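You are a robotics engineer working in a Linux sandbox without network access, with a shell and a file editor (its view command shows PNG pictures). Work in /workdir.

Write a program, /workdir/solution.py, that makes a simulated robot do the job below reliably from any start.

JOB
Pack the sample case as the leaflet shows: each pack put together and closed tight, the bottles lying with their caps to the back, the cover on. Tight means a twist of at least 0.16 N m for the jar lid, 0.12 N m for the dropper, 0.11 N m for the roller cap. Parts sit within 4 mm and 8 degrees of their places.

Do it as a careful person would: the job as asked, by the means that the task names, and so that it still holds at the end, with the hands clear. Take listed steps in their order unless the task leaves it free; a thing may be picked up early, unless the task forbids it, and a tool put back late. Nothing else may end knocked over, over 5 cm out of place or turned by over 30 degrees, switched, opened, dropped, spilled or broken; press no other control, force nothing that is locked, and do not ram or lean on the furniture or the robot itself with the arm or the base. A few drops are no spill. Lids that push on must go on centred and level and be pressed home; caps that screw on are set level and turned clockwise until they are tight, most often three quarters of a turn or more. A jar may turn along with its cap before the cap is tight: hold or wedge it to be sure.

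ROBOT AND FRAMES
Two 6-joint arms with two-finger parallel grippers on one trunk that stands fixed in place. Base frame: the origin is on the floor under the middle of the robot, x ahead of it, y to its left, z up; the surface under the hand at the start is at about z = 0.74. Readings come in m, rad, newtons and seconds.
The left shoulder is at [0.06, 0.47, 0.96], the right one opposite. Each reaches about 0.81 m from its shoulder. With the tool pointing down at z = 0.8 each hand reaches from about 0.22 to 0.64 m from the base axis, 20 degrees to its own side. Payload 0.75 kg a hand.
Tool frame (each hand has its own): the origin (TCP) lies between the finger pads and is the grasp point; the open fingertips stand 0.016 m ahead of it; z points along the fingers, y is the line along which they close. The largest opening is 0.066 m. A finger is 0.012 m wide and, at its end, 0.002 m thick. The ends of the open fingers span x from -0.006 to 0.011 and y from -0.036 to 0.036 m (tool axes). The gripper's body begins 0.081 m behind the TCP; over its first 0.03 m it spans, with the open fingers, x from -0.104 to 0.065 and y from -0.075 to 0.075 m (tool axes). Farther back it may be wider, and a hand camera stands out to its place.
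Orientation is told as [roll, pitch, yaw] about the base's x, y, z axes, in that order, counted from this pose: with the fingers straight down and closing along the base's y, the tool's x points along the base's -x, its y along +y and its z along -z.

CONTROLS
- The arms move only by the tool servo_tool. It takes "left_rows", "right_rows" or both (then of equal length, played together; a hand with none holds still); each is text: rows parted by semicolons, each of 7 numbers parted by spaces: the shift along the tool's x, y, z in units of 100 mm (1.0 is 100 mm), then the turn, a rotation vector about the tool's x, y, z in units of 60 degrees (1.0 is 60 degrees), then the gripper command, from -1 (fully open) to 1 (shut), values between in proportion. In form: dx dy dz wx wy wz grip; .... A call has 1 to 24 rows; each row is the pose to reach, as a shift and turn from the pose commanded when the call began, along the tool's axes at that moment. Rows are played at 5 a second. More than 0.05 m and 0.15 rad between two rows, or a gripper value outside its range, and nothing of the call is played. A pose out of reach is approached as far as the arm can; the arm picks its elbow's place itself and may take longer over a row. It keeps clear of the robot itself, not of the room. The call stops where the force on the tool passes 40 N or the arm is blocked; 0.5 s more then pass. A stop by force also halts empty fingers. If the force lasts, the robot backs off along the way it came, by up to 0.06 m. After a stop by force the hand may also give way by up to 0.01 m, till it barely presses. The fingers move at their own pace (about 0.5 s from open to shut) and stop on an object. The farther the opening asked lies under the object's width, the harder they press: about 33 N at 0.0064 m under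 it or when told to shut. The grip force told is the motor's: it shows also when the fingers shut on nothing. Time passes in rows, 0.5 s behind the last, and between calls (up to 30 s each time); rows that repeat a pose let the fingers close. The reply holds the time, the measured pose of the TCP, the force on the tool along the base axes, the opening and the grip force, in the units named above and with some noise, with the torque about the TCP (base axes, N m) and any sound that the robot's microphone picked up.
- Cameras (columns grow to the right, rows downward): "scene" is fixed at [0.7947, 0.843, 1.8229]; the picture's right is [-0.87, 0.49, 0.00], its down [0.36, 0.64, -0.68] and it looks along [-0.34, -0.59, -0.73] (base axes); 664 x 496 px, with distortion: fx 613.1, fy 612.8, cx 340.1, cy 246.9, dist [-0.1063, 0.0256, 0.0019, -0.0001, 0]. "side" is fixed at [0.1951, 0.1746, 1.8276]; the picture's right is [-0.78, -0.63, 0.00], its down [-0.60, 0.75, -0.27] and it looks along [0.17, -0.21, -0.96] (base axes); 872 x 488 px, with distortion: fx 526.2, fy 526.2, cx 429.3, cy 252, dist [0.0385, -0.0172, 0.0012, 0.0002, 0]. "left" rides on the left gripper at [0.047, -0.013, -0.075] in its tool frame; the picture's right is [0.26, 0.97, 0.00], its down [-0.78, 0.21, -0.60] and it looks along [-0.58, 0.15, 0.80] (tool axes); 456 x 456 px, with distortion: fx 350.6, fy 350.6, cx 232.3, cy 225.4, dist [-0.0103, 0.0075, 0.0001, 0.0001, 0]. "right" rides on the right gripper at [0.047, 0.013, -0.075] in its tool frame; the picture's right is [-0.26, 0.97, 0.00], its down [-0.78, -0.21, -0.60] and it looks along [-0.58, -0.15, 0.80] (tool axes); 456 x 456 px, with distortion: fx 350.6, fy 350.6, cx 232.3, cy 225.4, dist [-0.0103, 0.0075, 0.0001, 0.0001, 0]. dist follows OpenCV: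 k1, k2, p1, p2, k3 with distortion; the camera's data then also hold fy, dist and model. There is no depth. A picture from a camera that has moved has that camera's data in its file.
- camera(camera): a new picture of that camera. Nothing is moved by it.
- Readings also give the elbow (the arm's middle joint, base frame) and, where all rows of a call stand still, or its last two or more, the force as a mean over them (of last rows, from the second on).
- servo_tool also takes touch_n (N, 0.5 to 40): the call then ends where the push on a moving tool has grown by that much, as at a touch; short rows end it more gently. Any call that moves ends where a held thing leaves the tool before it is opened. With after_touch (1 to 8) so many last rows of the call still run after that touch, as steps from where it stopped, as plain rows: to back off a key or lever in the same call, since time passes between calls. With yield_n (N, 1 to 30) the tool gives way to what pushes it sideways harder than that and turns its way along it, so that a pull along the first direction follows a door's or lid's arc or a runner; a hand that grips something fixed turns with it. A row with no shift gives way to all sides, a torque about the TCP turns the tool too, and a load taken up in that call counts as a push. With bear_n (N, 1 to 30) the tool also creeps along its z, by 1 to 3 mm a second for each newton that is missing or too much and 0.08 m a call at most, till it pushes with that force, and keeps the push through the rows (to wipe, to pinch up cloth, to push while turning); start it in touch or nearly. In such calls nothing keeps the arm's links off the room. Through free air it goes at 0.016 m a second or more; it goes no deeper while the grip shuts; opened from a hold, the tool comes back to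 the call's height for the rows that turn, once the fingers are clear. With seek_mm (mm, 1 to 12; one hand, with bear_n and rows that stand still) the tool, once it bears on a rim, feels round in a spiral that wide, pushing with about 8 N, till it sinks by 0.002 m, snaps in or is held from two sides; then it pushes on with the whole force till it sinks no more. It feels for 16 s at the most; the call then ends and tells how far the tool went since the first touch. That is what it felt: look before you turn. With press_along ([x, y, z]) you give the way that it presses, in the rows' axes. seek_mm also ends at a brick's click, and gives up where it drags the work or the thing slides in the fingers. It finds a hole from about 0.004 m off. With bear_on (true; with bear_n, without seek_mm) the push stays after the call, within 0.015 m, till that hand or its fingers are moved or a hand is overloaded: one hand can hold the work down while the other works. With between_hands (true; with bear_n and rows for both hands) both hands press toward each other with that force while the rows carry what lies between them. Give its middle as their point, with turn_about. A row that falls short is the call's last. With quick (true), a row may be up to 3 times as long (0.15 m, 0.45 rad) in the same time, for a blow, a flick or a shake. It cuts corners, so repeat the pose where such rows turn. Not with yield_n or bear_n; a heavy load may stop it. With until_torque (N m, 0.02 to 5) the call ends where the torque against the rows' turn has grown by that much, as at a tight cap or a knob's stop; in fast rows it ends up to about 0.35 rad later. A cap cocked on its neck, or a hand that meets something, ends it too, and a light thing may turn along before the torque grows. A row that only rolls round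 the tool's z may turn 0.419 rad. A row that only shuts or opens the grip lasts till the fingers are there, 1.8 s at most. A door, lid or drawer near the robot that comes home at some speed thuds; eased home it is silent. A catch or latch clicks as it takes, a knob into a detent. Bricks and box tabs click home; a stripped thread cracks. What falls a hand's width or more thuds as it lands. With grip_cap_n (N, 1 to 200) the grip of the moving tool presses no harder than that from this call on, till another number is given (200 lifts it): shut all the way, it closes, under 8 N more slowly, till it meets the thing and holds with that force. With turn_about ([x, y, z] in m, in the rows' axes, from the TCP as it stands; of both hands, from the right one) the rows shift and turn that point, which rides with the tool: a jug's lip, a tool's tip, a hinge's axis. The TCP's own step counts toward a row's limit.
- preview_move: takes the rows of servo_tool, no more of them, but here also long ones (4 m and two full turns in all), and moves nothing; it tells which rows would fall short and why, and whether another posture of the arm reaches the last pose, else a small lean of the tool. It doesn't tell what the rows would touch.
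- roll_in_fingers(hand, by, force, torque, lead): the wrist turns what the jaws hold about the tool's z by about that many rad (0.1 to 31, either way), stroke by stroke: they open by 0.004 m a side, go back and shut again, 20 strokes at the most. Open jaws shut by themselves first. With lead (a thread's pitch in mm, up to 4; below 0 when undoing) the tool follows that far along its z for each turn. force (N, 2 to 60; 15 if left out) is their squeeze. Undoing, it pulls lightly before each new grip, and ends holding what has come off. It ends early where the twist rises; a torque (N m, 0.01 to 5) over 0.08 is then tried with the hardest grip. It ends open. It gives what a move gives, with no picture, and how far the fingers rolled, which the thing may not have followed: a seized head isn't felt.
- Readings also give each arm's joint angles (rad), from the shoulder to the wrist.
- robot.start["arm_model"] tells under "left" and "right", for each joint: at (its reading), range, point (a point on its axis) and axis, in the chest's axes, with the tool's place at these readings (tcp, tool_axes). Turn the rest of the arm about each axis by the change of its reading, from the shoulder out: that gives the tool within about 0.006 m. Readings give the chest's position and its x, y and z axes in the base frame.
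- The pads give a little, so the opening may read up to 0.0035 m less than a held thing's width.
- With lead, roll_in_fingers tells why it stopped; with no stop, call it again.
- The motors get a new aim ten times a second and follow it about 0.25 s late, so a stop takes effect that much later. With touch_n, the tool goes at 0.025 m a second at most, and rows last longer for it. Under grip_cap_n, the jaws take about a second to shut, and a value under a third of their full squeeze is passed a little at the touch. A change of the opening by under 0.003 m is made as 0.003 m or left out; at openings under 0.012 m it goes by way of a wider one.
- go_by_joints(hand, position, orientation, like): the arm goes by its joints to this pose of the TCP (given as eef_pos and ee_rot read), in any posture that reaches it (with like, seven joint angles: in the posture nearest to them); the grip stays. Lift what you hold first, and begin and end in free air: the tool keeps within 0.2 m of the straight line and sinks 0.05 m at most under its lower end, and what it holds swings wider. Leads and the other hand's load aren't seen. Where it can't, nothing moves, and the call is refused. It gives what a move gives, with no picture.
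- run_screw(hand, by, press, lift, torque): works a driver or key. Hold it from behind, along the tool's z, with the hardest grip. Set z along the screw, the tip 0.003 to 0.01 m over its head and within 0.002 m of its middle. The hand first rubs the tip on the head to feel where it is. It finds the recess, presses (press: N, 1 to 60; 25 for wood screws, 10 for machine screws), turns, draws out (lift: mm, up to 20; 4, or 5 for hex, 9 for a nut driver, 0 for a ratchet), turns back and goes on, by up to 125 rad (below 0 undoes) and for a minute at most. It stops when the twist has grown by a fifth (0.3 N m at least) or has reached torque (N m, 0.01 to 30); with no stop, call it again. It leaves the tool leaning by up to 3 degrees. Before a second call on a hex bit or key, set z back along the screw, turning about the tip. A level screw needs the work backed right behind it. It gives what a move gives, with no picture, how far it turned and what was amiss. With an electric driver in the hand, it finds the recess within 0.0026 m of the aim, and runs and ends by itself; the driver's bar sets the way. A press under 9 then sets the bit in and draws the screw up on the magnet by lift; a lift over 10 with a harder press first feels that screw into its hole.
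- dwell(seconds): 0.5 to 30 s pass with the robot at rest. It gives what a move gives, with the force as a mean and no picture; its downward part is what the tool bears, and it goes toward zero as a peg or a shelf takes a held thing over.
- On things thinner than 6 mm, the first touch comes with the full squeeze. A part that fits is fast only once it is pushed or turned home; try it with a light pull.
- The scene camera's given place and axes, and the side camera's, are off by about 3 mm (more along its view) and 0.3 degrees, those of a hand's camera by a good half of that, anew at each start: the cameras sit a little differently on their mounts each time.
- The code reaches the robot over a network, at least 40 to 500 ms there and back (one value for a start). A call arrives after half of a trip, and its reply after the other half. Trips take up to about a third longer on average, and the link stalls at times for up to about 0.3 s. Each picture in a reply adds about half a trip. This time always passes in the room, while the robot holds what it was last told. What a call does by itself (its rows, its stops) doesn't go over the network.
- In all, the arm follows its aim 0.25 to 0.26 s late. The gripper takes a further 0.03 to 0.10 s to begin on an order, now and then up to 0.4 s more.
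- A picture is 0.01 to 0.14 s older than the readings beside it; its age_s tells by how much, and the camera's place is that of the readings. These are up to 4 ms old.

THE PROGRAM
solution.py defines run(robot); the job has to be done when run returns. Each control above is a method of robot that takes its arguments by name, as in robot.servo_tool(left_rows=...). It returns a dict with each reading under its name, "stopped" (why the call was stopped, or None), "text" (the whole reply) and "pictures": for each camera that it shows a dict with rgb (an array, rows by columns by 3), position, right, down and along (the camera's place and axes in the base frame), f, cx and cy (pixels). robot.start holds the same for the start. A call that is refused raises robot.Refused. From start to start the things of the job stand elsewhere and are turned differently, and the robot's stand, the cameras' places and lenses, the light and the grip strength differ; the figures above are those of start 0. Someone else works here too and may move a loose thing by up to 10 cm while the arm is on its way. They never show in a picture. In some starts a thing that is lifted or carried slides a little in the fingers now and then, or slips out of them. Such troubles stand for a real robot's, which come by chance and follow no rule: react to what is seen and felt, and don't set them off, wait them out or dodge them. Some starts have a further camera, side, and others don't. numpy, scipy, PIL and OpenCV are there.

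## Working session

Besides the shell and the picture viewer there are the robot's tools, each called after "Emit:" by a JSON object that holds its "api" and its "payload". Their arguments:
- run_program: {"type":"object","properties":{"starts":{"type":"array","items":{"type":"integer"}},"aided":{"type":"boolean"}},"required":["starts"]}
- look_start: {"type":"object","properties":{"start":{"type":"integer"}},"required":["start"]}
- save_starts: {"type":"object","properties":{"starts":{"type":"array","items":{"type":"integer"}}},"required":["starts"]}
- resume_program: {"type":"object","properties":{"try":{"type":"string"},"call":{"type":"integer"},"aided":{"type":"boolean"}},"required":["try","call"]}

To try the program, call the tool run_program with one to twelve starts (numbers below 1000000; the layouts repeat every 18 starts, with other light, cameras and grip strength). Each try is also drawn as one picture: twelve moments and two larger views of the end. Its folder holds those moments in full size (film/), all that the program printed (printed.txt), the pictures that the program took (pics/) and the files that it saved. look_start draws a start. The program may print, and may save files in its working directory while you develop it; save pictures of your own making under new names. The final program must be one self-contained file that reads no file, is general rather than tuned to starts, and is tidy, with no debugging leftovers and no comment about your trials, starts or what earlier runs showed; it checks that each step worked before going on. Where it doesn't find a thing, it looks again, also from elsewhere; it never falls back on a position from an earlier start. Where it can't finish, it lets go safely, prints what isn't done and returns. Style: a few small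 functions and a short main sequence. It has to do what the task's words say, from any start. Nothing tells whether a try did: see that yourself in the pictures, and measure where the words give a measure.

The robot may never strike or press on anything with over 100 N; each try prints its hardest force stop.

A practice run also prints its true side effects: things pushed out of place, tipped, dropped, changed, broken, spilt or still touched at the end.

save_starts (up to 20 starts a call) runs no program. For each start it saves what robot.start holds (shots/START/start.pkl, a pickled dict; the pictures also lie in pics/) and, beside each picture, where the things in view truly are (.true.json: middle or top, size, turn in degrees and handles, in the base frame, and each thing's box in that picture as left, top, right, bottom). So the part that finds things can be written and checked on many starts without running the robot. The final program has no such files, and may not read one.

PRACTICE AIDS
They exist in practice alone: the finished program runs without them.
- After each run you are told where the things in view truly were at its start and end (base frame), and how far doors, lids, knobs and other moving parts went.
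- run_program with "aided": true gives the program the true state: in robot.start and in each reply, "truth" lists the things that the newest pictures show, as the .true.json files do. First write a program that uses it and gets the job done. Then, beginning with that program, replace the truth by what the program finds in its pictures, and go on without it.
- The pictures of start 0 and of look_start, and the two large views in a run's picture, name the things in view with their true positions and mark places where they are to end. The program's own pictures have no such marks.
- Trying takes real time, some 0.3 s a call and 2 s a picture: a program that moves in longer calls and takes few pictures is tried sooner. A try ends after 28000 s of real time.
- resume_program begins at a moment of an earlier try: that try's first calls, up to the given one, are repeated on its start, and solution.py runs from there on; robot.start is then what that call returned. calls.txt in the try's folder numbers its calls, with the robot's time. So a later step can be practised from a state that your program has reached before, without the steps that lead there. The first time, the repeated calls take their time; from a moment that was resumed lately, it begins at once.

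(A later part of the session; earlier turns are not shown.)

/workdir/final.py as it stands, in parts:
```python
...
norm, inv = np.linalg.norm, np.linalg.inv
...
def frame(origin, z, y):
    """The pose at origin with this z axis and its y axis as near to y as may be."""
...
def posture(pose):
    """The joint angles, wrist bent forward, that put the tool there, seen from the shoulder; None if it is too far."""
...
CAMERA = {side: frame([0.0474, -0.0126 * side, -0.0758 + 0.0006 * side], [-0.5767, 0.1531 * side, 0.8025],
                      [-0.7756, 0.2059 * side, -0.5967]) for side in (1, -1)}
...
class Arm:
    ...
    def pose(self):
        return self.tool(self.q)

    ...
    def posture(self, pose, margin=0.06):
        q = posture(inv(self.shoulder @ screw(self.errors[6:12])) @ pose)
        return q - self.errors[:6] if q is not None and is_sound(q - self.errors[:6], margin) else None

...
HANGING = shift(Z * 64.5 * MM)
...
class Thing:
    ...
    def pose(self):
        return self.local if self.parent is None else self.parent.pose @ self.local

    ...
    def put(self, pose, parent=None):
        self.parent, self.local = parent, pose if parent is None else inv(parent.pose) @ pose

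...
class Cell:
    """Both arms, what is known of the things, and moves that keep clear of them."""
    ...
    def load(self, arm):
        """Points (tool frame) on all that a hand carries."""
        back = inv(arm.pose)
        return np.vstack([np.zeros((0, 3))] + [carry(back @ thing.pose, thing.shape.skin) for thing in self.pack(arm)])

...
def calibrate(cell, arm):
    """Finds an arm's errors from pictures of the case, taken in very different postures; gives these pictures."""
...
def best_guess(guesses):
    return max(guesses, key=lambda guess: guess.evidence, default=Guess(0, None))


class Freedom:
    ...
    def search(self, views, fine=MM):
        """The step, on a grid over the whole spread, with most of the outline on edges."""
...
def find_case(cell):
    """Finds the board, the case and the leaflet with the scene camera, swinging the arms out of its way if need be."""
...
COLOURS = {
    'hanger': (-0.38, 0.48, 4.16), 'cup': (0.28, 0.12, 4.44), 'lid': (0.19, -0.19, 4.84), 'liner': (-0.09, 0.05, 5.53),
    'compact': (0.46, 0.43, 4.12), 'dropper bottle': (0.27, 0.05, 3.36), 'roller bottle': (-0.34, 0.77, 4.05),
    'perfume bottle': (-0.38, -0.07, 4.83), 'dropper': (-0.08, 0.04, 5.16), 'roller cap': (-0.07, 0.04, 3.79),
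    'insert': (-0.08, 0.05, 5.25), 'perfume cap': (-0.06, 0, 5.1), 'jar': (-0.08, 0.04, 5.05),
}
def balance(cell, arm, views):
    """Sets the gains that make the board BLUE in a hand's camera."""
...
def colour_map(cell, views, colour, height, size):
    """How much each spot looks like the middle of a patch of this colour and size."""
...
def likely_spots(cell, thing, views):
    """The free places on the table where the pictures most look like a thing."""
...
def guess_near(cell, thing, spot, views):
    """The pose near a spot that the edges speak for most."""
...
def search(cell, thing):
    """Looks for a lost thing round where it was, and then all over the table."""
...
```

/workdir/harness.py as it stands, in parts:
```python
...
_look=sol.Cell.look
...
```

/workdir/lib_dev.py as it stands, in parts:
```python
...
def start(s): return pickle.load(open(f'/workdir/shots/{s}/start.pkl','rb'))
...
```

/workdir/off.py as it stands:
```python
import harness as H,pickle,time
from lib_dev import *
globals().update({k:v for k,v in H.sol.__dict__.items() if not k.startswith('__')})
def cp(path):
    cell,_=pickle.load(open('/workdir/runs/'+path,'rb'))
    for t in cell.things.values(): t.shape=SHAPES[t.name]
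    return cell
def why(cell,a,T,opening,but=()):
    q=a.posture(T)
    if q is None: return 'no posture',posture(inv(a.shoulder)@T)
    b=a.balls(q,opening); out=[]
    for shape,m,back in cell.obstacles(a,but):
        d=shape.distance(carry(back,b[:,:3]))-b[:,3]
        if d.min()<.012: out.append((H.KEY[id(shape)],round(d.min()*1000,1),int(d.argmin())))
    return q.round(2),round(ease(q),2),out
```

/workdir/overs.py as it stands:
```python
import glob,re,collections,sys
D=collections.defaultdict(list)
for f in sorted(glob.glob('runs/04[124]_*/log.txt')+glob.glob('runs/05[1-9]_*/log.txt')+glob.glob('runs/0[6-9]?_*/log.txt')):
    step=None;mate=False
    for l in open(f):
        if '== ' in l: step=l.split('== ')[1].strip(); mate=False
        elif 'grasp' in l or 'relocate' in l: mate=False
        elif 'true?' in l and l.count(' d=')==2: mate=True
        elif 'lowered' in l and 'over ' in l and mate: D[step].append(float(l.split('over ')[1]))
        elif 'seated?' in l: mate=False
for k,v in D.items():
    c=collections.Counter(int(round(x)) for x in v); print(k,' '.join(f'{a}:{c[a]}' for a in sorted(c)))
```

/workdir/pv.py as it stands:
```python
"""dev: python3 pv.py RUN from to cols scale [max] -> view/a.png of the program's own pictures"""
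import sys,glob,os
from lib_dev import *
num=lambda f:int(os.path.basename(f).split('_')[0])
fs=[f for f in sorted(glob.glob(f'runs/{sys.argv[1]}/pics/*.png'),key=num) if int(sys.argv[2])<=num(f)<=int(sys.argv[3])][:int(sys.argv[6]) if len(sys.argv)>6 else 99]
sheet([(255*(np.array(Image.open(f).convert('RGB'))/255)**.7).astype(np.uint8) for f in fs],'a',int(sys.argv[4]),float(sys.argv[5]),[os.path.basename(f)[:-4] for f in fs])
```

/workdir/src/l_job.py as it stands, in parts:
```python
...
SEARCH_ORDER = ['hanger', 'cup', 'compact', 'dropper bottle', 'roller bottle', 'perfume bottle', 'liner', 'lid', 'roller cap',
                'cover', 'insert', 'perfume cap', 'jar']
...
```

View /workdir/view/a.png

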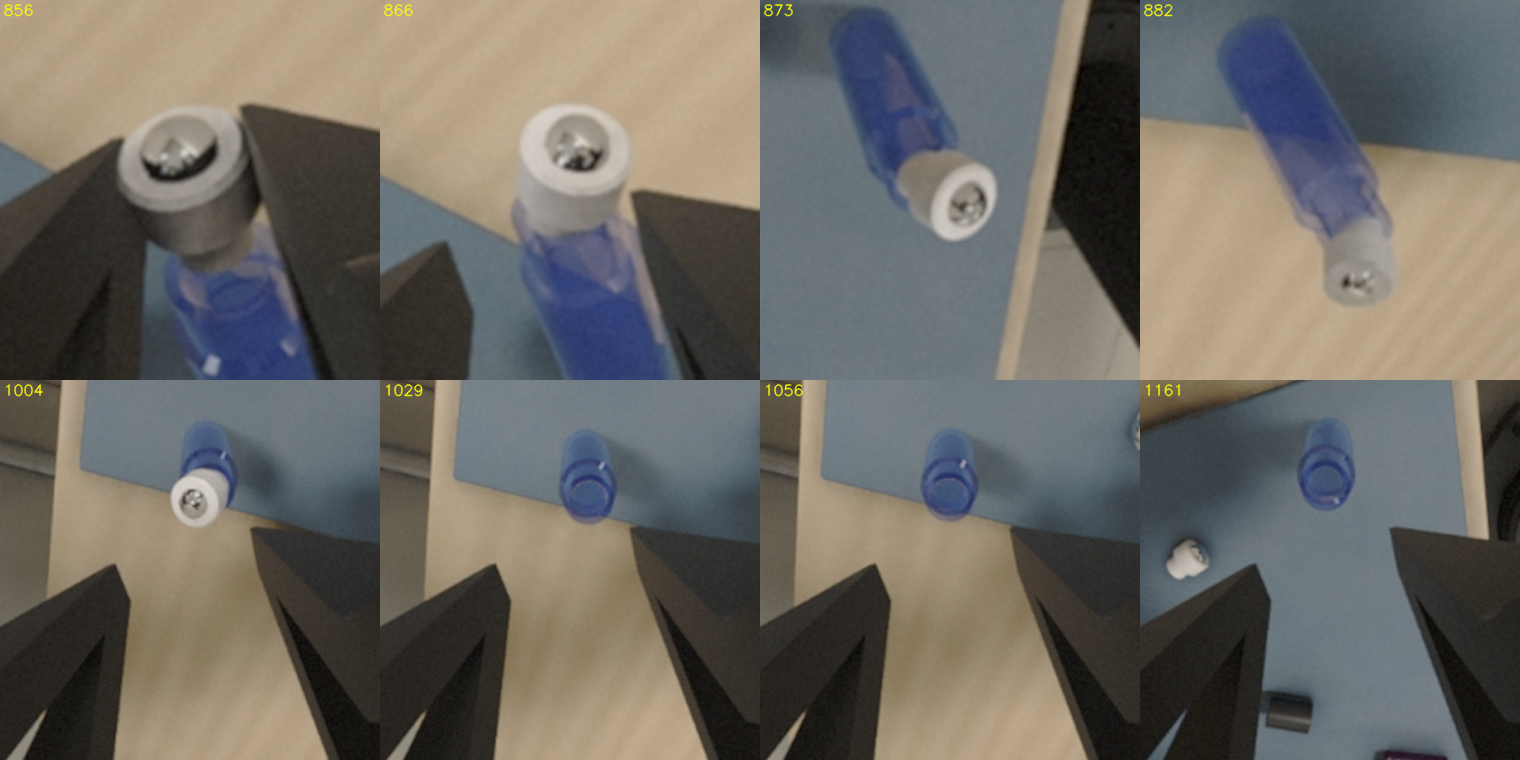

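```bash
cd /workdir; sed -i 's/runs\/05\[1-9\]_/runs\/05[124-9]_/' overs.py; python3 overs.py; for f in runs/04[124]_*/log.txt runs/05[12]_*/log.txt; do awk '/== put_in_insert/{p=1} /== press_home_insert/{p=0} p' $f | grep -A30 'true? insert.*roller bottle' | grep 'lowered\|true? insert\|adjust (.insert' | sed 's/ cpu[0-9]*\]/]/; s/  */ /g' | cut -c1-175 | head -6; echo; done 2>/dev/null | head -90
```

```text
put_in_jar 1:2 2:23 3:8 4:1 12:1 14:1 20:2
put_in_cup 6:3 7:6 8:5 9:1 13:1 15:1
put_in_liner 4:1 5:5 6:6 7:5
put_in_lid 2:11 3:3 5:1 6:2 9:1 10:6
put_in_dropper 4:3 5:12 6:2 12:1 13:8 14:14 15:1 22:1
put_in_dropper_bottle 3:1 4:3 5:3 6:6 9:2 10:1 11:1
put_in_insert 1:3 3:4 4:8 5:9 6:1 7:2 9:7 10:5 11:1
put_in_roller_cap 1:1 2:12 3:4 4:1 9:4 16:1 17:1 18:1 21:5 22:83
put_in_roller_bottle -1:7 0:16 1:8 2:6 3:7 4:5 5:6 6:2
put_in_perfume_cap 1:11 2:4
put_in_perfume_bottle -2:5 -1:14 0:4 1:6 2:1 4:2 5:2 6:7 7:2 8:2
put_in_compact 1:2 2:5 3:5 4:2 6:1 8:4 9:1 10:1 12:2
put_in_cover -1:2 0:5 1:6 2:2
[787 1456s] true? insert d=[8.6, -4.9, 0.6] tilt 0/3 roller bottle d=[9.5, -4.1, 1.1] tilt 0/0
[792 1462s] lowered [-0.26, -0.63, -0.73] 0.725
[797 1467s] adjust ('insert', [-0.8, 0.1, 0.4, -0.0, -0.0, -0.0], 0.67) [79]
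[797 1467s] true? insert d=[9.5, -4.1, 0.3] tilt 0/0

[848 1433s] true? insert d=[-2.9, -4.1, 1.2] tilt 1/3 roller bottle d=[-0.8, -4.0, 0.8] tilt 0/0
[852 1437s] lowered [-2.56, -1.46, -3.88] 3.875
[857 1441s] adjust ('insert', [-1.0, 0.1, 0.7, -0.0, -0.0, 0.0], 0.77) [77]
[857 1441s] true? insert d=[-0.8, -4.0, 0.2] tilt 0/0


[795 1380s] true? insert d=[-9.6, 0.9, 1.7] tilt 0/2 roller bottle d=[-10.4, 2.5, 0.8] tilt 0/0
[798 1384s] lowered [-1.1, -2.3, -6.1] [0.23, -1.76, -6.08] tips 40.023 over 9.751
[801 1387s] lowered [-0.8, -2.4, -6.6] [-1.22, -1.73, -6.59] tips 40.033 over 10.252
[805 1391s] lowered [-0.6, -0.1, -0.6] [-2.58, -0.09, -4.43] tips 34.928 over 4.426
[810 1396s] adjust ('insert', [0.6, -1.3, 1.1, 0.0, 0.0, 0.0], 0.64) [81]
[810 1396s] true? insert d=[-10.4, 2.5, 0.1] tilt 0/0

[803 1360s] true? insert d=[-1.6, -3.1, 1.7] tilt 1/2 roller bottle d=[-1.5, -2.8, 0.8] tilt 0/0
[807 1364s] lowered [-2.7, -0.1, -0.3] [-1.43, -0.18, -4.34] tips 9.774 over 4.343
[812 1369s] adjust ('insert', [0.4, -0.0, 1.4, 0.0, 0.0, 0.0], 0.73) [79]
[812 1369s] true? insert d=[-1.5, -2.8, 0.1] tilt 0/0


[758 1608s] true? insert d=[10.0, 5.1, -1.5] tilt 3/0 roller bottle d=[8.3, 6.7, 0.6] tilt 0/0
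[762 1614s] lowered [-0.1, 0.8, -3.2] [-1.59, -3.0, -7.12] tips 24.391 over 7.125
[767 1621s] lowered [-0.7, -0.1, -0.2] [-0.79, 0.22, -0.96] tips 19.514 over 0.958
[772 1627s] adjust ('insert', [0.1, 0.4, 1.2, -0.0, -0.0, -0.0], 0.79) [80]
[772 1627s] true? insert d=[8.3, 5.8, 0.1] tilt 0/0

[757 1294s] true? insert d=[8.6, 2.1, 1.6] tilt 1/3 roller bottle d=[9.6, 1.9, 0.6] tilt 0/0
[761 1298s] lowered [0.6, -1.0, -0.5] [-0.57, 0.39, -2.65] tips 8.357 over 2.654
[766 1302s] adjust ('insert', [-0.5, -0.2, 1.2, -0.0, -0.0, -0.0], 0.77) [80]
[766 1302s] true? insert d=[9.6, 1.9, -0.0] tilt 0/0

[967 1889s] true? insert d=[-7.2, 3.2, 1.7] tilt 0/2 roller bottle d=[-6.0, 3.7, 0.8] tilt 0/0
[971 1894s] lowered [0.5, 0.5, 0.2] [-0.37, -0.68, -3.58] tips 6.717 over 3.576
[976 1900s] adjust ('insert', [-0.2, -0.5, 1.3, 0.0, -0.0, -0.0], 0.72) [71]
[976 1900s] true? insert d=[-6.0, 3.7, 0.1] tilt 0/0

[1079 1823s] true? insert d=[-11.7, -1.6, 1.4] tilt 1/4 roller bottle d=[-9.9, -2.3, 0.9] tilt 0/0
[1085 1829s] lowered [-0.2, -1.1, -1.4] [0.42, -0.72, -3.04] tips 10.058 over 3.042
[1090 1834s] adjust ('insert', [-0.7, 0.3, 0.9, -0.0, -0.0, 0.0], 0.76) [77]
[1090 1834s] true? insert d=[-10.9, -2.3, 0.3] tilt 0/0

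[977 1635s] true? insert d=[13.0, -1.6, 1.0] tilt 0/3 roller bottle d=[13.8, -1.3, 0.5] tilt 0/0
[984 1642s] lowered [1.6, -0.5, -0.6] [1.03, -0.12, -3.74] tips 35.462 over 3.74
[989 1646s] adjust ('insert', [-0.8, -0.1, 1.1, -0.0, -0.0, 0.0], 0.61) [77]
[989 1646s] true? insert d=[13.8, -1.3, 0.1] tilt 0/0

[729 1289s] true? insert d=[6.5, -6.4, -1.0] tilt 0/3 roller bottle d=[5.6, -4.5, 0.9] tilt 0/0
[733 1293s] lowered [0.3, 0.7, 0.6] [-0.85, -0.9, -1.42] tips 21.165 over 1.418
[738 1297s] adjust ('insert', [-0.1, 0.6, 0.7, -0.0, -0.0, -0.0], 0.62) [76]
[738 1297s] true? insert d=[5.4, -5.4, 0.1] tilt 0/0

[764 1428s] true? insert d=[-7.5, -9.5, 1.3] tilt 0/2 roller bottle d=[-7.7, -9.8, 0.6] tilt 0/0
[768 1432s] lowered [-1.8, -2.3, -1.9] [-2.73, -0.13, -4.06] tips 8.127 over 4.057
[773 1437s] adjust ('insert', [-0.2, -0.5, 1.0, 0.0, -0.0, 0.0], 0.75) [76]
[773 1437s] true? insert d=[-7.2, -9.1, 0.1] tilt 0/0

[812 1492s] true? insert d=[8.5, 2.4, 1.8] tilt 0/3 roller bottle d=[8.2, 4.2, 0.6] tilt 0/0
[815 1496s] lowered [-0.3, -2.2, -5.8] [-4.81, -1.71, -5.78] tips 13.438 over 9.45
[821 1502s] lowered [-2.2, -1.9, -5.8] [-2.22, 0.78, -5.79] tips 12.715 over 9.461
[827 1508s] lowered [-0.8, 0.4, -0.6] [-1.03, -2.0, -3.18] tips 7.62 over 3.182
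[832 1512s] adjust ('insert', [0.0, -0.8, 1.0, 0.0, 0.0, -0.0], 0.73) [80]
[832 1512s] true? insert d=[8.4, 3.8, -0.0] tilt 0/0

[742 1392s] true? insert d=[-5.0, 1.8, 2.1] tilt 0/2 roller bottle d=[-7.2, 1.9, 0.6] tilt 0/0
[745 1395s] lowered [-0.8, -2.1, -5.5] [0.49, -1.84, -5.47] tips 36.747 over 9.137
[750 1400s] lowered [-1.3, -2.1, -5.4] [0.62, -0.51, -5.45] tips 36.795 over 9.117
[755 1406s] lowered [0.1, -1.8, -1.5] [-0.12, -0.43, -4.3] tips 32.255 over 4.299
[760 1410s] adjust ('insert', [0.6, 0.0, 0.8, 0.0, 0.0, 0.0], 0.62) [77]
[760 1410s] true? insert d=[-6.2, 1.6, 0.1] tilt 0/0

[784 1597s] true? insert d=[-3.2, 5.0, 1.3] tilt 1/3 roller bottle d=[-2.1, 5.2, 0.7] tilt 0/0
[789 1604s] lowered [1.2, -1.6, -5.0] [-1.14, 1.81, -4.99] tips 12.818 over 8.656
[794 1609s] lowered [-0.2, -1.9, -5.6] [-2.83, -0.97, -5.63] tips 13.076 over 9.293
[798 1614s] lowered [-0.2, -1.6, -5.3] [-3.16, 0.82, -5.29] tips 12.959 over 8.952
[803 1620s] lowered [0.4, 2.7, -0.2] [-1.15, -1.15, -3.38] tips 8.145 over 3.383
[808 1625s] adjust ('insert', [-0.2, -0.8, 1.2, 0.0, -0.0, -0.0], 0.71) [78]

[780 1327s] true? insert d=[-7.4, -2.8, 2.6] tilt 0/2 roller bottle d=[-8.1, -1.4, 0.9] tilt 0/0
[785 1332s] lowered [-0.1, -0.8, -2.1] [-2.33, -0.42, -5.44] tips 34.589 over 5.44
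[789 1336s] lowered [0.3, -0.1, -2.4] [-2.85, 0.6, -5.3] tips 34.544 over 5.303
[793 1340s] lowered [0.8, -1.7, -4.3] [-4.48, 0.87, -6.16] tips 35.97 over 6.159
[797 1344s] lowered [-0.6, -0.1, -2.7] [-4.26, 0.84, -5.22] tips 34.401 over 5.222
[801 1348s] lowered [1.2, -0.5, -3.0] [-3.73, -0.29, -5.38] tips 34.044 over 5.376

[852 1452s] true? insert d=[1.7, -6.7, 1.5] tilt 1/2 roller bottle d=[2.0, -7.0, 0.4] tilt 0/0
[858 1458s] lowered [0.1, -0.8, -1.0] [-1.58, -0.72, -4.65] tips 35.2 over 4.653
```

```bash
cd /workdir; ls runs/053_start112/pics/*.png | sed 's/.*\///; s/.png//' | sort -n | tr '\n' ' ' | sed 's/_left/L/g; s/_right/R/g'; python3 pv.py 053_start112 38 140 8 0.42 32
```

```text
000L 000R 000_scene 000_side 007_scene 012L 015L 019L 025L 035L 038L 042L 046L 051R 055R 058R 062R 067R 071R 074R 081R 087R 092R 095R 103R 106R 111R 116R 120R 126R 131R 134R 137R 141R 144R 147R 151R 154R 158R 161R 164R 167R 171R 174R 177R 183L 186L 189L 193L 196L 199L 202L 205L 210R 214R 217R 222R 226R 231R 238L 241L 246R 249R 252R 256R 260R 263R 266R 269R 274R 279R 284L 289L 292L 296L 299L 303L 307L 310L 314R 317R 321R 324R 328L 331L 336R 339R 342R 345R 348R 351R 354R 357R 362L 365L 368L 371L 374L 377L 380L 383L 388R 391R 394R 397R 400R 404R 408R 412R 416L 419L 423L 430L 433L 437L 440L 443L 446L 449L 453R 456R 461L 464L 468L 475L 480L 483R 486R 503L 506L 510R 514L 518L 521L 528L 532L 536L 553L 559R 564L 567L 572L 579L 583L 590L 599L 603R 606R 609R 613L 618L 626L 629L 633L 642L 647L 657L 661L 666R 717R 738L 741R 745R 761L 766L 770R 773R 776R 779R 782R 786R 793R 796R 802R 826R 831R 842R 846R 850L 903L 906R 914R 921R 924L 927L 942L 945L 948L 952L 957R 960R 963R 966R 973R 978R 990R 997R 1002R 1005R 1014R 1018R 1031R 1034R 1037R 1042R 1045R 1050R 1053R 1058R 1061R 1066R 1069R 1072R 1075R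 1078R 1081R 1084R 1090L 1093L 1096L 1099L 1103R 1106R 1109R 1112R 1115R 1118R 1121R 1124R 1128L 1131L 1134L 1137L 1140L 1143L 1146L 1149L 1153L 1156L 1159L 1163L 1166L 1170L 1174R 1178L 1181L 1184L 1187L 1194L 1199L 1218R 1222L 1225L 1231R 1235L 1238L 
```

View /workdir/view/a.png

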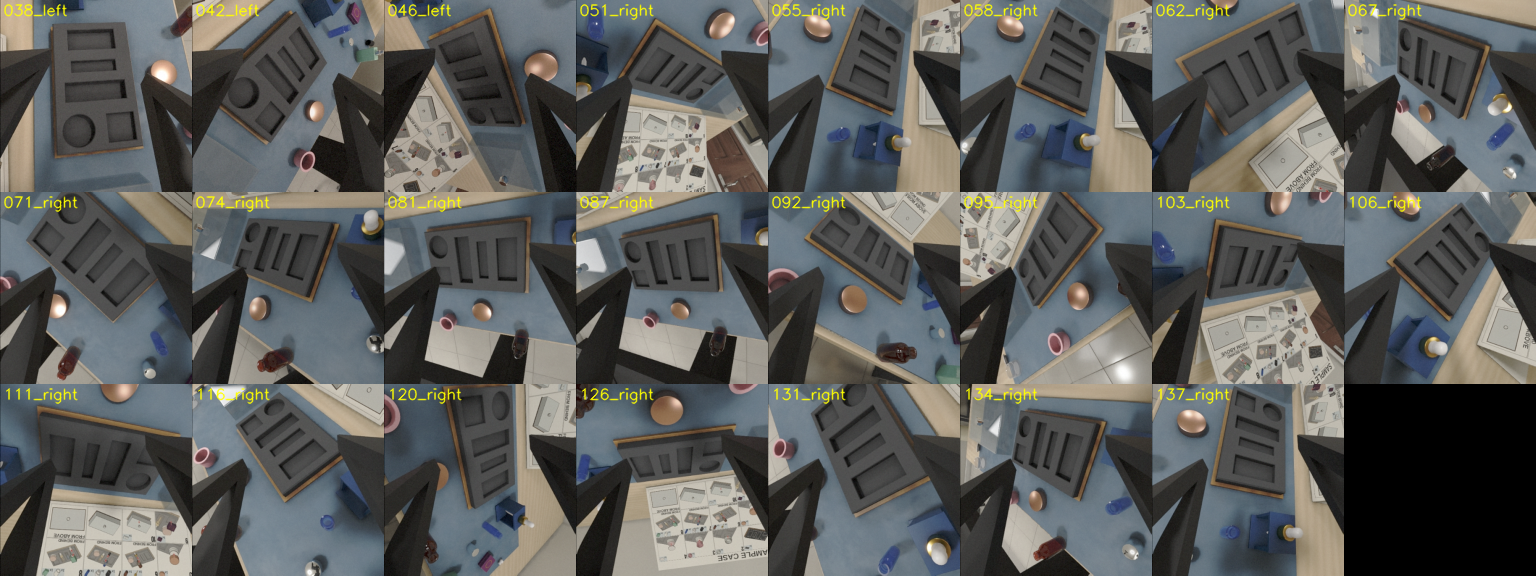

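```bash
cd /workdir; cat > tcal.py <<'EOF'
"""dev: replays the calibration from a run's own pictures"""
from off import *
import json,glob,os,sys
S=H.sol
num=lambda f:int(os.path.basename(f).split('_')[0])
def pic(f):
    p=json.load(open(f[:-4]+'.json')); p['rgb']=np.array(Image.open(f).convert('RGB')); return p
class Rob:
    Refused=KeyError
    def __init__(s): s.start=pickle.load(open('shots/0/start.pkl','rb')); s.p=None
    def dwell(s,**k): return {}
    def camera(s,camera): return {'pictures':{camera:s.p}}
def setup(run):
    fs=[f for f in sorted(glob.glob(f'runs/{run}/pics/*.png'),key=num) if num(f)>0]
    cell=S.Cell(Rob()); cell.travel=lambda *a,**k:None
    for a in cell.arms: a.q=a.goal=a.home
    def look(arm=None):
        f=fs.pop(0); assert (arm.name if arm else 'scene') in f,f; cell.robot.p=p=pic(f)
        for a in cell.arms: a.q=a.goal=a.home
        if arm: arm.q=arm.goal=S.posture(inv(arm.shoulder)@frame(p['position'],p['along'],p['down'])@inv(CAMERA[arm.side]))
        v=H._look(cell,arm); v.tag=num(f); return v
    cell.look=look; S.find_case(cell); return cell,fs
if __name__=='__main__':
    S.most_telling=lambda arm,o,c:[0]*8; S.looking_at=lambda *a:[]
    for run in sys.argv[1:]:
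        cell,fs=setup(run); print(run,cell['case'].pose[:2,3].round(4),cell['board'].pose[:2,3].round(4))
        for a in cell.arms:
            for k in range(3):
                try: S.calibrate(cell,a); break
                except S.Trouble as t: print(t)
EOF
python3 tcal.py 053_start112 053_start113 | cut -c1-330; grep -h calibrated runs/051*/log.txt | cut -c1-300
```

```text
[0 0s cpu2]   adjust ('board', [0.5, 0.2, 0.0, 0.0, -0.0, -0.0], 0.43) [330]
[0 0s cpu2]   adjust ('case', [-0.9, -1.4, 0.0, 0.0, -0.0, -0.0], 0.36) [30]
[0 0s cpu3]   adjust ('leaflet', [0.4, -0.6, -0.0, -0.0, -0.0, -0.1], 0.77) [193]
053_start112 [ 0.5417 -0.0092] [0.5025 0.0202]
[0 0s cpu9] calibrated left [-53.2, 2.4, -3.5, -43.1, 5.5, 43.0, 33.8, 10.3, 1.1, -2.9, -0.8, -15.1, -0.4, 0.5, -1.8, -2.2, 0.5, -0.8] [0.6, 1.8, 0.7, 1.1, 0.3, 1.0, 2.7, 1.3, 0.6] [498.92, 20.16]
[0 0s cpu13] calibrated right [-63.7, -1.0, 1.4, -7.6, -42.5, -4.0, -50.7, 10.9, 1.7, 1.0, 2.6, -15.2, -0.3, -0.9, -1.4, 0.1, -1.3, 0.9] [1.0, 1.6, 0.7, 0.9, 1.1, 2.5, 1.1, 1.2, 1.3] [496.34, -4.26]
[0 0s cpu15]   adjust ('board', [-1.9, -1.7, 0.0, -0.0, -0.0, -0.0], 0.62) [389]
[0 0s cpu16]   adjust ('case', [1.3, -1.4, 0.0, -0.0, 0.0, 0.8], 0.58) [428]
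[0 0s cpu17]   adjust ('leaflet', [1.1, -0.7, 0.0, -0.0, -0.0, 0.1], 0.56) [270]
053_start113 [ 0.5493 -0.0391] [ 0.5041 -0.0377]
[0 0s cpu22] calibrated left [-10.5, 6.5, -9.7, 0.0, 35.9, 34.5, 14.9, -2.8, 1.7, -0.8, 2.2, -4.6, -0.4, 0.1, -0.7, -3.1, -3.4, -1.0] [0.5, 0.3, 0.5, 1.3, 1.3, 1.1, 0.9, 0.3, 0.7] [503.95, -38.03]
[0 0s cpu27] calibrated right [-21.2, 1.5, -4.0, 57.2, 20.0, 17.3, -0.3, -7.1, 2.1, 3.0, 4.5, -8.8, -0.8, -1.9, 1.4, 2.9, -2.9, 0.4] [2.0, 1.4, 2.1, 2.2, 2.3, 1.4, 1.3, 1.4, 1.5] [503.6, -38.36]
[35 77s cpu10] calibrated left [6.6, 3.5, 0.9, -34.3, 2.3, -2.2, -4.1, 6.4, 1.9, -0.7, -3.2, 2.9, 2.8, 1.1, 0.0, 2.1, 0.3, -1.2] [0.5, 1.4, 0.4, 1.1, 1.3, 1.2, 1.4, 1.3, 0.9] [497.0, 26.54]
[62 141s cpu16] calibrated right [1.0, -3.7, -5.5, 4.8, 13.9, 45.3, -2.6, 2.9, 1.7, -0.7, 8.3, 0.5, -0.5, -0.8, 0.8, 1.3, 0.3, 1.3] [1.1, 1.8, 1.8, 1.6, 0.6, 2.7, 1.5, 1.8, 1.2] [496.75, 25.55]
[33 59s cpu11] calibrated left [-40.4, 10.4, -11.3, 103.8, -7.2, -19.3, 6.3, 4.3, 1.0, 5.1, -4.4, -13.8, -0.2, -0.4, -1.2, -2.7, 0.4, 0.1] [0.9, 0.9, 1.2, 1.6, 2.3, 1.3, 1.8, 1.4, 1.5] [450.31, -31.0]
[66 129s cpu16] calibrated right [-19.8, -4.1, 6.8, 22.4, 15.0, -44.4, -3.4, 7.0, 2.3, 1.3, 2.3, -8.3, 1.5, -0.5, 2.1, -1.7, -0.3, 2.6] [1.4, 1.2, 1.5, 1.1, 1.8, 1.1, 0.9, 1.0, 0.8] [450.61, -31.84]
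[33 63s cpu10] calibrated left [-0.3, 5.8, 0.3, -1.9, 12.4, 29.4, 3.9, -6.9, 2.1, -2.2, -1.8, -0.1, 0.6, 0.5, -0.4, -1.0, 1.2, -0.8] [1.0, 2.4, 0.7, 1.2, 0.8, 1.2, 1.1, 0.6, 0.4] [502.42, -36.44]
[60 121s cpu16] calibrated right [1.9, 1.1, 0.4, -8.4, -32.8, 4.9, -5.3, -7.5, 0.8, -0.4, -1.1, 0.8, 1.2, -0.6, -0.9, -0.0, -0.6, 1.0] [1.4, 1.1, 0.9, 1.2, 0.6, 1.4, 1.9, 0.7, 2.1] [502.61, -36.67]
[36 74s cpu11] calibrated left [12.9, 8.8, -12.1, -69.6, -77.5, -64.2, -18.3, -0.9, 5.4, 1.0, 2.9, 5.6, -0.5, 0.1, -3.7, -0.1, -2.0, -2.4] [1.0, 2.5, 2.5, 5.7, 3.0, 1.8, 2.0, 1.8, 3.4] [449.27, -37.88]
[63 132s cpu17] calibrated right [6.2, 7.4, -7.8, -33.8, 7.8, 58.2, -4.1, -5.4, -0.7, -6.1, -7.4, 2.7, -1.5, -0.6, 2.4, -2.4, -0.2, 2.0] [1.8, 1.8, 2.0, 1.4, 1.1, 1.7, 1.0, 1.1, 1.0] [449.79, -39.01]
[33 61s cpu10] calibrated left [0.6, 2.8, 1.4, -40.5, 19.8, 15.7, 7.8, 5.7, 1.8, -1.9, -1.9, 0.3, -1.2, 0.9, -3.2, -1.3, -2.3, -1.6] [0.8, 0.7, 1.0, 1.6, 1.3, 1.3, 2.1, 1.1, 1.1] [448.85, -30.27]
[66 132s cpu16] calibrated right [-16.8, 4.9, -13.7, 43.9, -24.7, 23.5, -14.8, 0.6, 1.8, 2.0, 3.2, -7.2, -0.5, -1.0, -2.0, -0.2, -0.2, 0.6] [1.2, 1.0, 2.2, 1.1, 1.1, 1.5, 0.8, 1.6, 2.3] [449.08, -30.82]
[35 69s cpu11] calibrated left [12.1, 4.8, 6.9, 9.3, 35.2, 71.2, 10.8, -13.7, 2.5, 0.6, -5.3, 5.3, 0.2, 0.4, -4.0, -1.1, -1.0, -2.1] [1.0, 2.0, 1.2, 1.0, 1.3, 0.5, 1.4, 1.4, 1.7] [512.17, 15.36]
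[64 125s cpu17] calibrated right [14.0, 2.0, -5.1, 9.6, 6.3, -5.5, 22.3, -15.9, -0.1, 1.3, 0.7, 6.0, -0.2, 0.3, -1.3, 1.1, 2.6, 1.1] [1.6, 1.3, 1.6, 1.8, 1.6, 1.6, 0.7, 1.0, 1.4] [512.55, 15.07]
```

```bash
cd /workdir; grep -h -m3 "adjust ('case'\|adjust ('board'\|adjust ('leaflet'" runs/0[345][0-9]_*/log.txt | grep '^\[[0-9] \|^\[1[0-9] ' | sed "s/.*adjust ('\([a-z]*\)'.*\], \([0-9.]*\)) \[\([0-9]*\)\]/\1 \2 \3/" | awk '{printf "%s:%.1f(%s/%s) ", substr($1,1,1), ($2-0.1)*sqrt($3),$2,$3} END{print ""}' | tr ' ' '\n' | sort -t: -k1,1 -k2,2n | tr '\n' ' '; python3 pv.py 053_start112 1058 1240 8 0.42 48
```

```text
 b:7.0(0.46/379) b:7.3(0.48/367) b:7.6(0.49/383) b:7.7(0.5/371) b:8.3(0.53/369) b:8.6(0.5/459) b:8.8(0.56/362) b:8.8(0.56/363) b:8.9(0.54/406) b:9.0(0.51/480) b:9.0(0.56/383) b:9.2(0.52/481) b:9.4(0.48/606) b:9.4(0.57/397) b:9.4(0.57/399) b:9.5(0.5/559) b:9.5(0.55/441) b:9.5(0.57/406) b:9.9(0.59/405) b:9.9(0.67/302) b:9.9(0.7/270) b:10.1(0.53/551) b:10.2(0.53/561) b:10.2(0.67/321) b:10.3(0.58/461) b:10.3(0.65/353) b:10.4(0.68/322) b:10.6(0.53/606) b:10.7(0.62/427) b:10.8(0.61/448) b:11.1(0.69/354) b:11.5(0.7/368) b:11.6(0.71/359) b:11.8(0.59/582) b:11.9(0.6/569) b:12.0(0.63/510) b:12.0(0.69/415) b:12.4(0.63/551) b:12.4(0.64/530) b:12.5(0.62/575) b:12.6(0.61/606) b:12.7(0.85/286) b:13.0(0.63/606) b:13.3(0.64/606) b:13.8(0.73/480) b:14.1(0.8/407) b:15.3(0.72/606) b:15.5(0.73/606) b:15.8(0.74/606) c:-1.2(0.03/279) c:-0.8(0.06/378) c:-0.8(0.06/381) c:-0.1(0.0/1) c:6.1(0.42/369) c:6.6(0.44/378) c:7.4(0.51/323) c:7.7(0.49/387) c:7.9(0.55/310) c:8.3(0.52/394) c:8.4(0.52/396) c:8.6(0.52/423) c:8.7(0.57/341) c:9.1(0.44/709) c:9.1(0.65/273) c:9.3(0.57/394) c:9.3(0.61/329) c:9.4(0.57/404) c:9.7(0.57/425) c:9.7(0.61/364) c:9.8(0.63/340) c:9.9(0.59/412) c:10.0(0.58/435) c:10.0(0.59/418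) c:10.0(0.61/382) c:10.1(0.63/366) c:10.3(0.6/421) c:10.3(0.6/424) c:10.3(0.61/411) c:10.5(0.61/423) c:10.9(0.71/319) c:11.2(0.64/433) c:11.5(0.65/440) c:11.8(0.54/717) c:12.0(0.75/343) c:12.6(0.57/717) c:12.7(0.61/622) c:12.8(0.56/775) c:12.8(0.56/776) c:12.8(0.58/715) c:13.1(0.59/715) c:13.1(0.59/715) c:13.4(0.58/775) c:13.6(0.61/715) c:13.6(0.61/715) c:14.2(0.63/715) c:14.4(0.64/714) c:14.7(0.65/715) c:15.5(0.68/716) c:15.8(0.69/715) l:6.2(0.47/283) l:6.4(0.54/213) l:7.0(0.58/212) l:7.1(0.57/227) l:7.2(0.53/284) l:7.3(0.56/255) l:7.3(0.58/229) l:7.8(0.57/274) l:7.8(0.8/124) l:8.2(0.61/258) l:8.3(0.61/264) l:8.3(0.64/234) l:8.3(0.64/234) l:8.4(0.62/261) l:8.6(0.73/188) l:8.7(0.62/283) l:8.7(0.68/223) l:8.8(0.63/278) l:8.9(0.65/260) l:9.2(0.77/189) l:9.6(0.66/291) l:9.6(0.68/275) l:9.6(0.73/230) l:9.7(0.76/218) l:9.9(0.72/254) l:10.4(0.7/300) l:10.8(0.75/274) 
```

View /workdir/view/a.png

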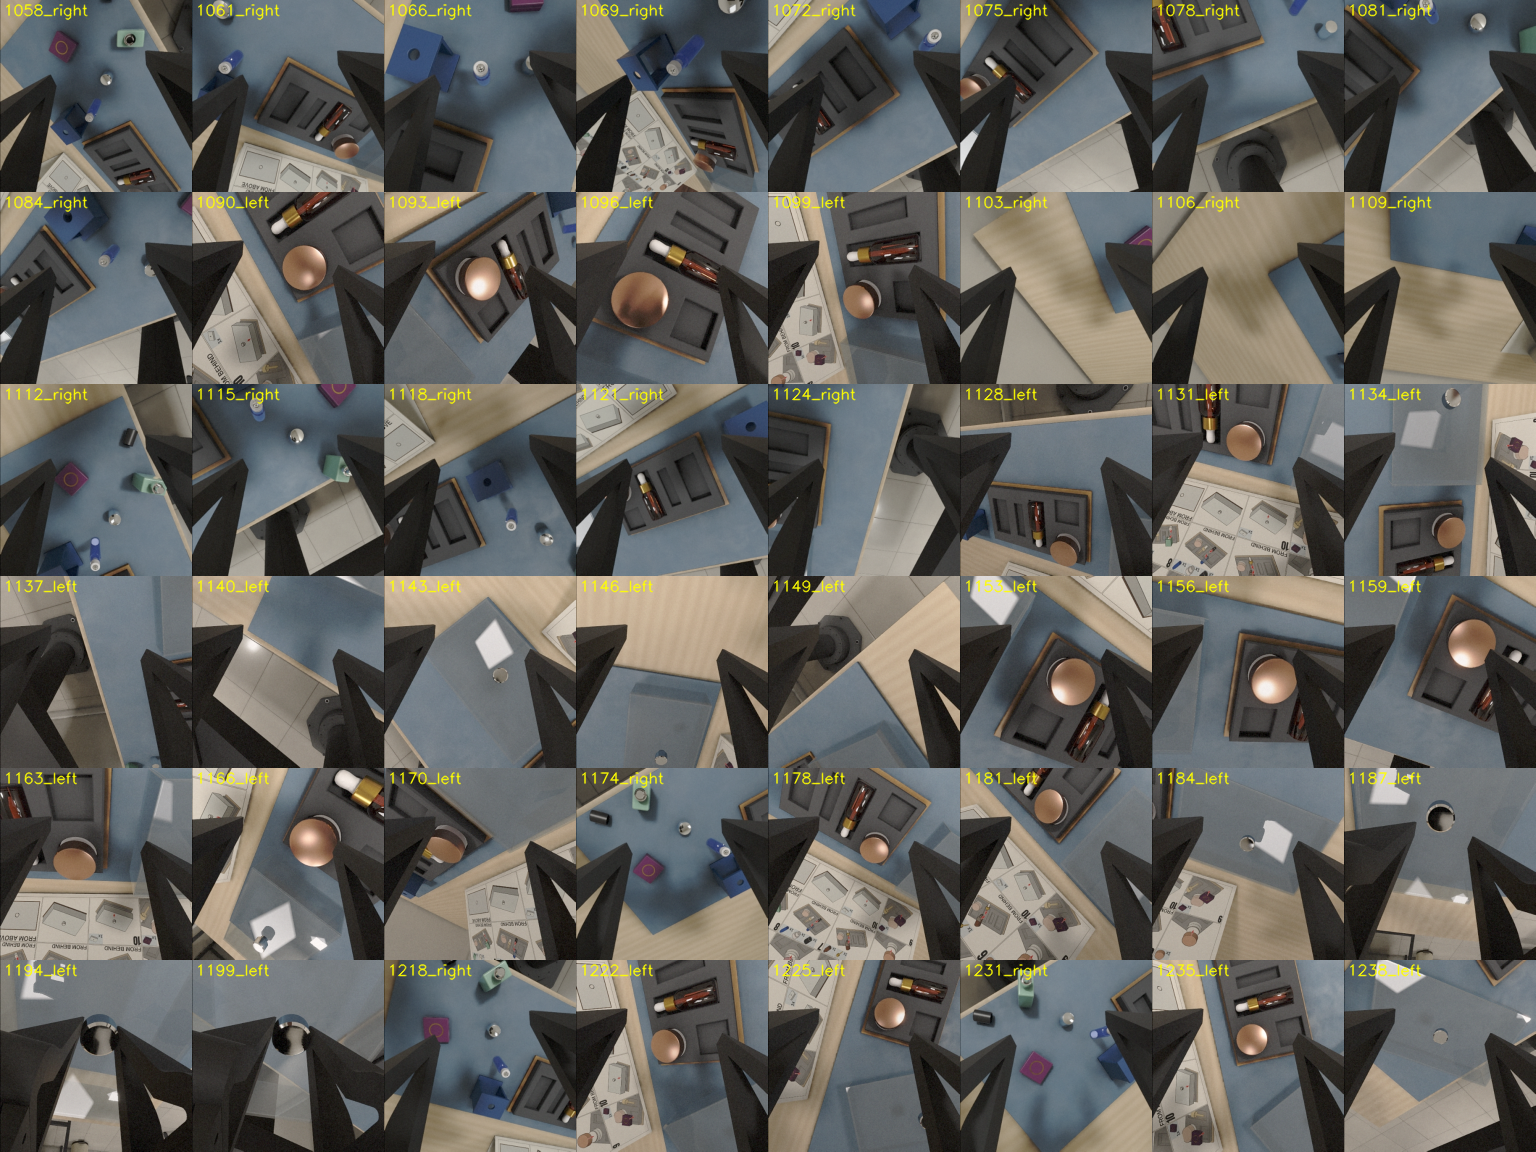

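```bash
cd /workdir; cat > tfind.py <<'EOF'
from tcal import *
S.most_telling=lambda arm,o,c:[0]*8; S.looking_at=lambda *a:[]
H.STATE['quiet']=1
cell,fs=setup('053_start112')
vl=S.calibrate(cell,cell.left)
for k in range(3):
    try: vr=S.calibrate(cell,cell.right)
    except S.Trouble as t: print(t)
sv=[cell.look(cell.right if 'right' in fs[0] else cell.left) for _ in range(16)]
print([v.tag for v in sv]); views=vl+vr+sv
for a in cell.arms: S.balance(cell,a,[v for v in views if v.arm is a]); print(a.gain)
cell['dropper'].parent, cell['dropper'].local = cell['hanger'], HANGING
for name in SEARCH_ORDER:
    th=cell[name]; spots=S.likely_spots(cell,th,views); g=[S.guess_near(cell,th,s,views) for s in spots]
    print(name,[(s[:2].round(3).tolist(),round(float(x.evidence),1)) for s,x in zip(spots,g)])
    b=best_guess(g)
    if b.evidence>2.5: th.put(b.pose)
    if name=='lid':
        m=np.maximum(*(S.colour_map(cell,views,COLOURS['roller cap'],z,0.01) for z in(0.01,0.013))); cv2.imwrite('view/a.png',cv2.resize(np.uint8(np.clip(m/m.max()*255,0,255)),None,fx=5,fy=5,interpolation=0)); print(m.max())
EOF
python3 tfind.py | cut -c1-300
```

```text
[0 0s cpu9] calibrated left [-53.2, 2.4, -3.5, -43.1, 5.5, 43.0, 33.8, 10.3, 1.1, -2.9, -0.8, -15.1, -0.4, 0.5, -1.8, -2.2, 0.5, -0.8] [0.6, 1.8, 0.7, 1.1, 0.3, 1.0, 2.7, 1.3, 0.6] [498.92, 20.16]
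[0 0s cpu14] calibrated right [-63.7, -1.0, 1.4, -7.6, -42.5, -4.0, -50.7, 10.9, 1.7, 1.0, 2.6, -15.2, -0.3, -0.9, -1.4, 0.1, -1.3, 0.9] [1.0, 1.6, 0.7, 0.9, 1.1, 2.5, 1.1, 1.2, 1.3] [496.34, -4.26]
[0 0s cpu19] calibrated right [-62.1, 0.8, -1.6, -7.8, -42.6, -1.3, -50.9, 10.2, 2.0, -0.4, 1.9, -15.3, -0.5, -0.8, -1.6, 0.3, 0.4, 1.0] [1.3, 1.6, 1.3, 3.4, 1.9, 1.3, 1.1, 1.3, 0.7] [496.37, -6.22]
[0 0s cpu24] calibrated right [-62.7, 2.3, -2.7, -7.2, -41.9, -1.9, -51.1, 10.5, 1.8, -0.2, 1.0, -15.3, -0.6, -1.0, -1.7, -0.7, 0.1, 1.0] [1.4, 1.9, 1.7, 1.0, 1.2, 1.3, 1.8, 3.0, 0.9] [496.19, -6.66]
[154, 158, 161, 164, 167, 171, 174, 177, 183, 186, 189, 193, 196, 199, 202, 205]
[1.15942029 1.36363636 1.47058824]
[1.21212121 1.34615385 1.43678161]
hanger [([0.571, -0.193], 13.8), ([0.541, -0.196], 13.8), ([0.601, -0.196], 2.8), ([0.553, -0.167], -0.8)]
cup [([0.365, 0.104], 19.0), ([0.417, 0.376], 2.9), ([0.468, 0.442], 1.6), ([0.406, -0.009], 2.6), ([0.344, 0.101], 16.4)]
compact [([0.458, -0.345], 12.5), ([0.451, -0.374], 11.4), ([0.482, -0.367], 8.3)]
dropper bottle [([0.342, -0.114], 9.1), ([0.389, 0.092], 0.0)]
roller bottle [([0.489, -0.212], 7.3)]
perfume bottle [([0.348, -0.285], 7.3), ([0.319, -0.268], 7.3)]
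liner [([0.473, 0.442], 7.4), ([0.4, -0.014], 1.5), ([0.578, 0.072], 0.0), ([0.412, 0.376], 2.5)]
lid [([0.401, -0.009], 12.6), ([0.412, 0.376], 3.9), ([0.567, 0.068], 3.0), ([0.327, -0.414], 0.5), ([0.404, -0.034], 1.5)]
0.19379337666556384
roller cap [([0.321, -0.364], 5.3), ([0.594, 0.081], -0.2), ([0.49, 0.099], 3.8), ([0.519, 0.092], 0.9)]
cover [([0.575, 0.278], 8.3), ([0.343, -0.35], 0.0), ([0.416, -0.246], 0.0), ([0.486, 0.416], 0.0)]
insert [([0.508, -0.419], 3.9), ([0.41, 0.352], -0.0), ([0.316, -0.248], -0.2), ([0.661, 0.05], -0.4)]
perfume cap [([0.426, -0.247], 5.5), ([0.711, -0.019], 0.0), ([0.718, -0.115], 1.3), ([0.317, -0.418], 1.9), ([0.708, -0.059], 1.3), ([0.705, 0.036], -0.5), ([0.707, -0.129], 1.7)]
jar [([0.412, 0.376], 4.7), ([0.327, -0.414], 1.7), ([0.396, 0.423], 0.5), ([0.563, 0.068], 1.6), ([0.718, -0.11], 1.3), ([0.749, -0.103], 0.8), ([0.711, -0.079], 0.6)]
```

View /workdir/view/a.png

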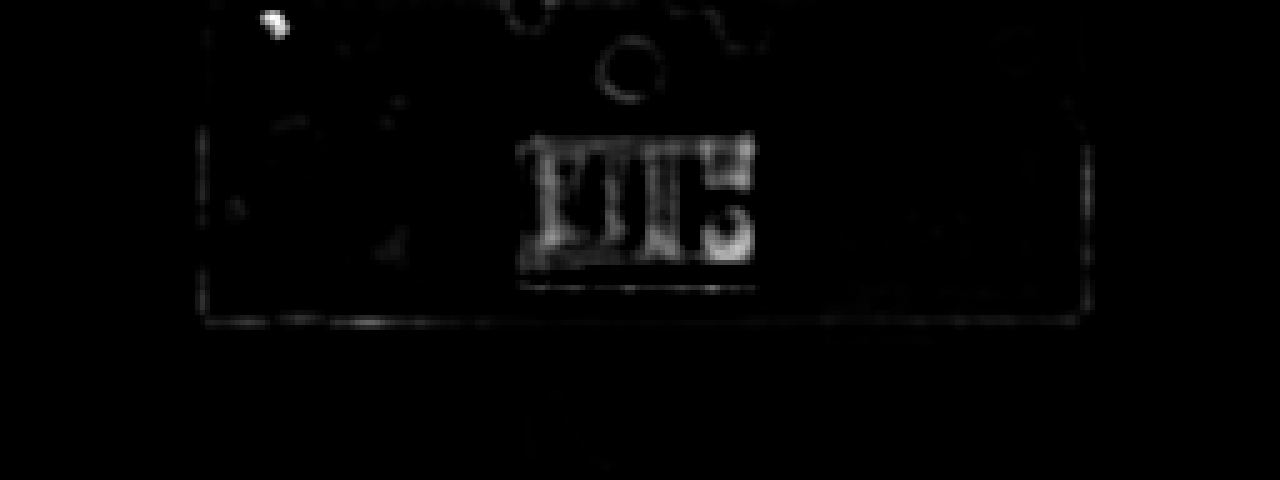

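```bash
cd /workdir; grep -ho "heard: [^'\"]*" runs/0[345]*/log.txt | sort | uniq -c; python3 - <<'EOF'
import glob,re
for f in sorted(glob.glob('/workdir/runs/0[45]*/log.txt')):
    step=None; out=[]; over=None
    for l in open(f):
        if '== ' in l: step=l.split('== ')[1].strip()
        elif 'lowered' in l and 'over ' in l: over=float(l.split('over ')[1])
        elif 'said' in l and 'snap' in l and not step.startswith('press'): out.append('EARLY '+step)
        elif '  press ' in l and 'snap' in l:
            m=re.search(r'press (\d+) \[(.*?)\] \[(.*?)\]',l); out.append(f"{step[11:16]} over {over and round(over,1)} push {m[1]} Fz {m[2].split(',')[2]} at {m[3]}")
        elif 'said' in l and 'snap' in l: out.append('.')
    if out: print(f.split('/')[-2],*out)
EOF
```

```text
     80 heard: snap
041_start0 . inser over None push 7 Fz  16.8 at 4.25, 0.41, 86.69 . perfu over None push 19 Fz  26.3 at -1.4, 1.36, 102.54
041_start1 . inser over None push 4 Fz  14.1 at 1.23, 4.65, 88.72 . perfu over None push 16 Fz  24.8 at 2.35, 1.28, 103.88
042_start10 . inser over 4.4 push 10 Fz  17.5 at -0.84, -1.98, 87.03 . perfu over 3.5 push 10 Fz  18.5 at -2.8, -1.44, 103.71
042_start2 . inser over 5.2 push 7 Fz  17.2 at 4.4, 0.93, 88.44 . perfu over 3.5 push 4 Fz  24.4 at -2.12, 0.7, 103.83
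042_start4 . inser over 4.0 push 10 Fz  17.9 at 0.01, 3.13, 87.1 . perfu over 3.1 push 4 Fz  15.7 at 3.06, -2.01, 103.49
042_start5 . inser over 4.0 push 16 Fz  25.2 at -2.48, 3.0, 87.41 . perfu over 3.1 push 13 Fz  17.6 at -0.16, 0.41, 102.96
042_start6 . inser over 4.2 push 7 Fz  15.9 at -0.5, 0.66, 87.31 . perfu over 3.5 push 4 Fz  12.1 at 2.97, 0.91, 103.84
042_start7 . inser over 4.4 push 7 Fz  15.8 at 2.8, -2.55, 88.11 . perfu over 3.7 push 16 Fz  20.3 at 2.47, 1.0, 104.34
042_start8 . inser over 4.7 push 10 Fz  20.3 at 5.25, 3.03, 87.99 . perfu over 3.3 push 22 Fz  24.2 at -0.91, 3.83, 103.42
044_start11 . . perfu over 4.5 push 4 Fz  18.9 at 2.34, -3.74, 105.25
044_start3 . inser over 4.7 push 4 Fz  13.3 at 3.85, 0.79, 88.12
044_start5 . inser over 4.1 push 13 Fz  21.3 at 0.3, 2.82, 86.97 . perfu over 3.0 push 7 Fz  14.9 at 3.04, 2.1, 103.17
044_start9 . inser over 5.0 push 4 Fz  18.4 at -0.01, 3.96, 88.09
045_start11 . . perfu over 4.5 push 4 Fz  22.4 at 1.85, -3.09, 105.0
046_start9 . inser over 5.1 push 4 Fz  20.9 at 2.53, 5.88, 88.55 . perfu over 3.4 push 4 Fz  13.3 at 2.42, 1.11, 103.96
051_start30 . inser over 4.7 push 10 Fz  16.5 at 1.26, 3.36, 88.04 . perfu over 4.2 push 10 Fz  21.5 at 0.3, 3.66, 104.38
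051_start31 . inser over 4.5 push 4 Fz  15.1 at 2.61, 3.64, 87.92 . perfu over 3.5 push 10 Fz  15.2 at 2.34, 1.69, 103.57
051_start32 . inser over 4.5 push 7 Fz  18.1 at 1.04, 3.72, 87.88 . perfu over 3.4 push 4 Fz  16.0 at -3.05, -2.13, 103.31
051_start33 . inser over 4.7 push 4 Fz  15.2 at 4.84, 1.7, 88.23 . perfu over 3.0 push 4 Fz  16.1 at 3.47, 3.21, 104.01
051_start34 .
051_start35 . inser over 3.9 push 4 Fz  14.4 at -0.4, -1.52, 87.18 . perfu over 3.1 push 4 Fz  12.7 at 4.35, 0.76, 103.44
052_start34 . perfu over 4.4 push 4 Fz  13.8 at 0.25, -3.35, 104.64
```

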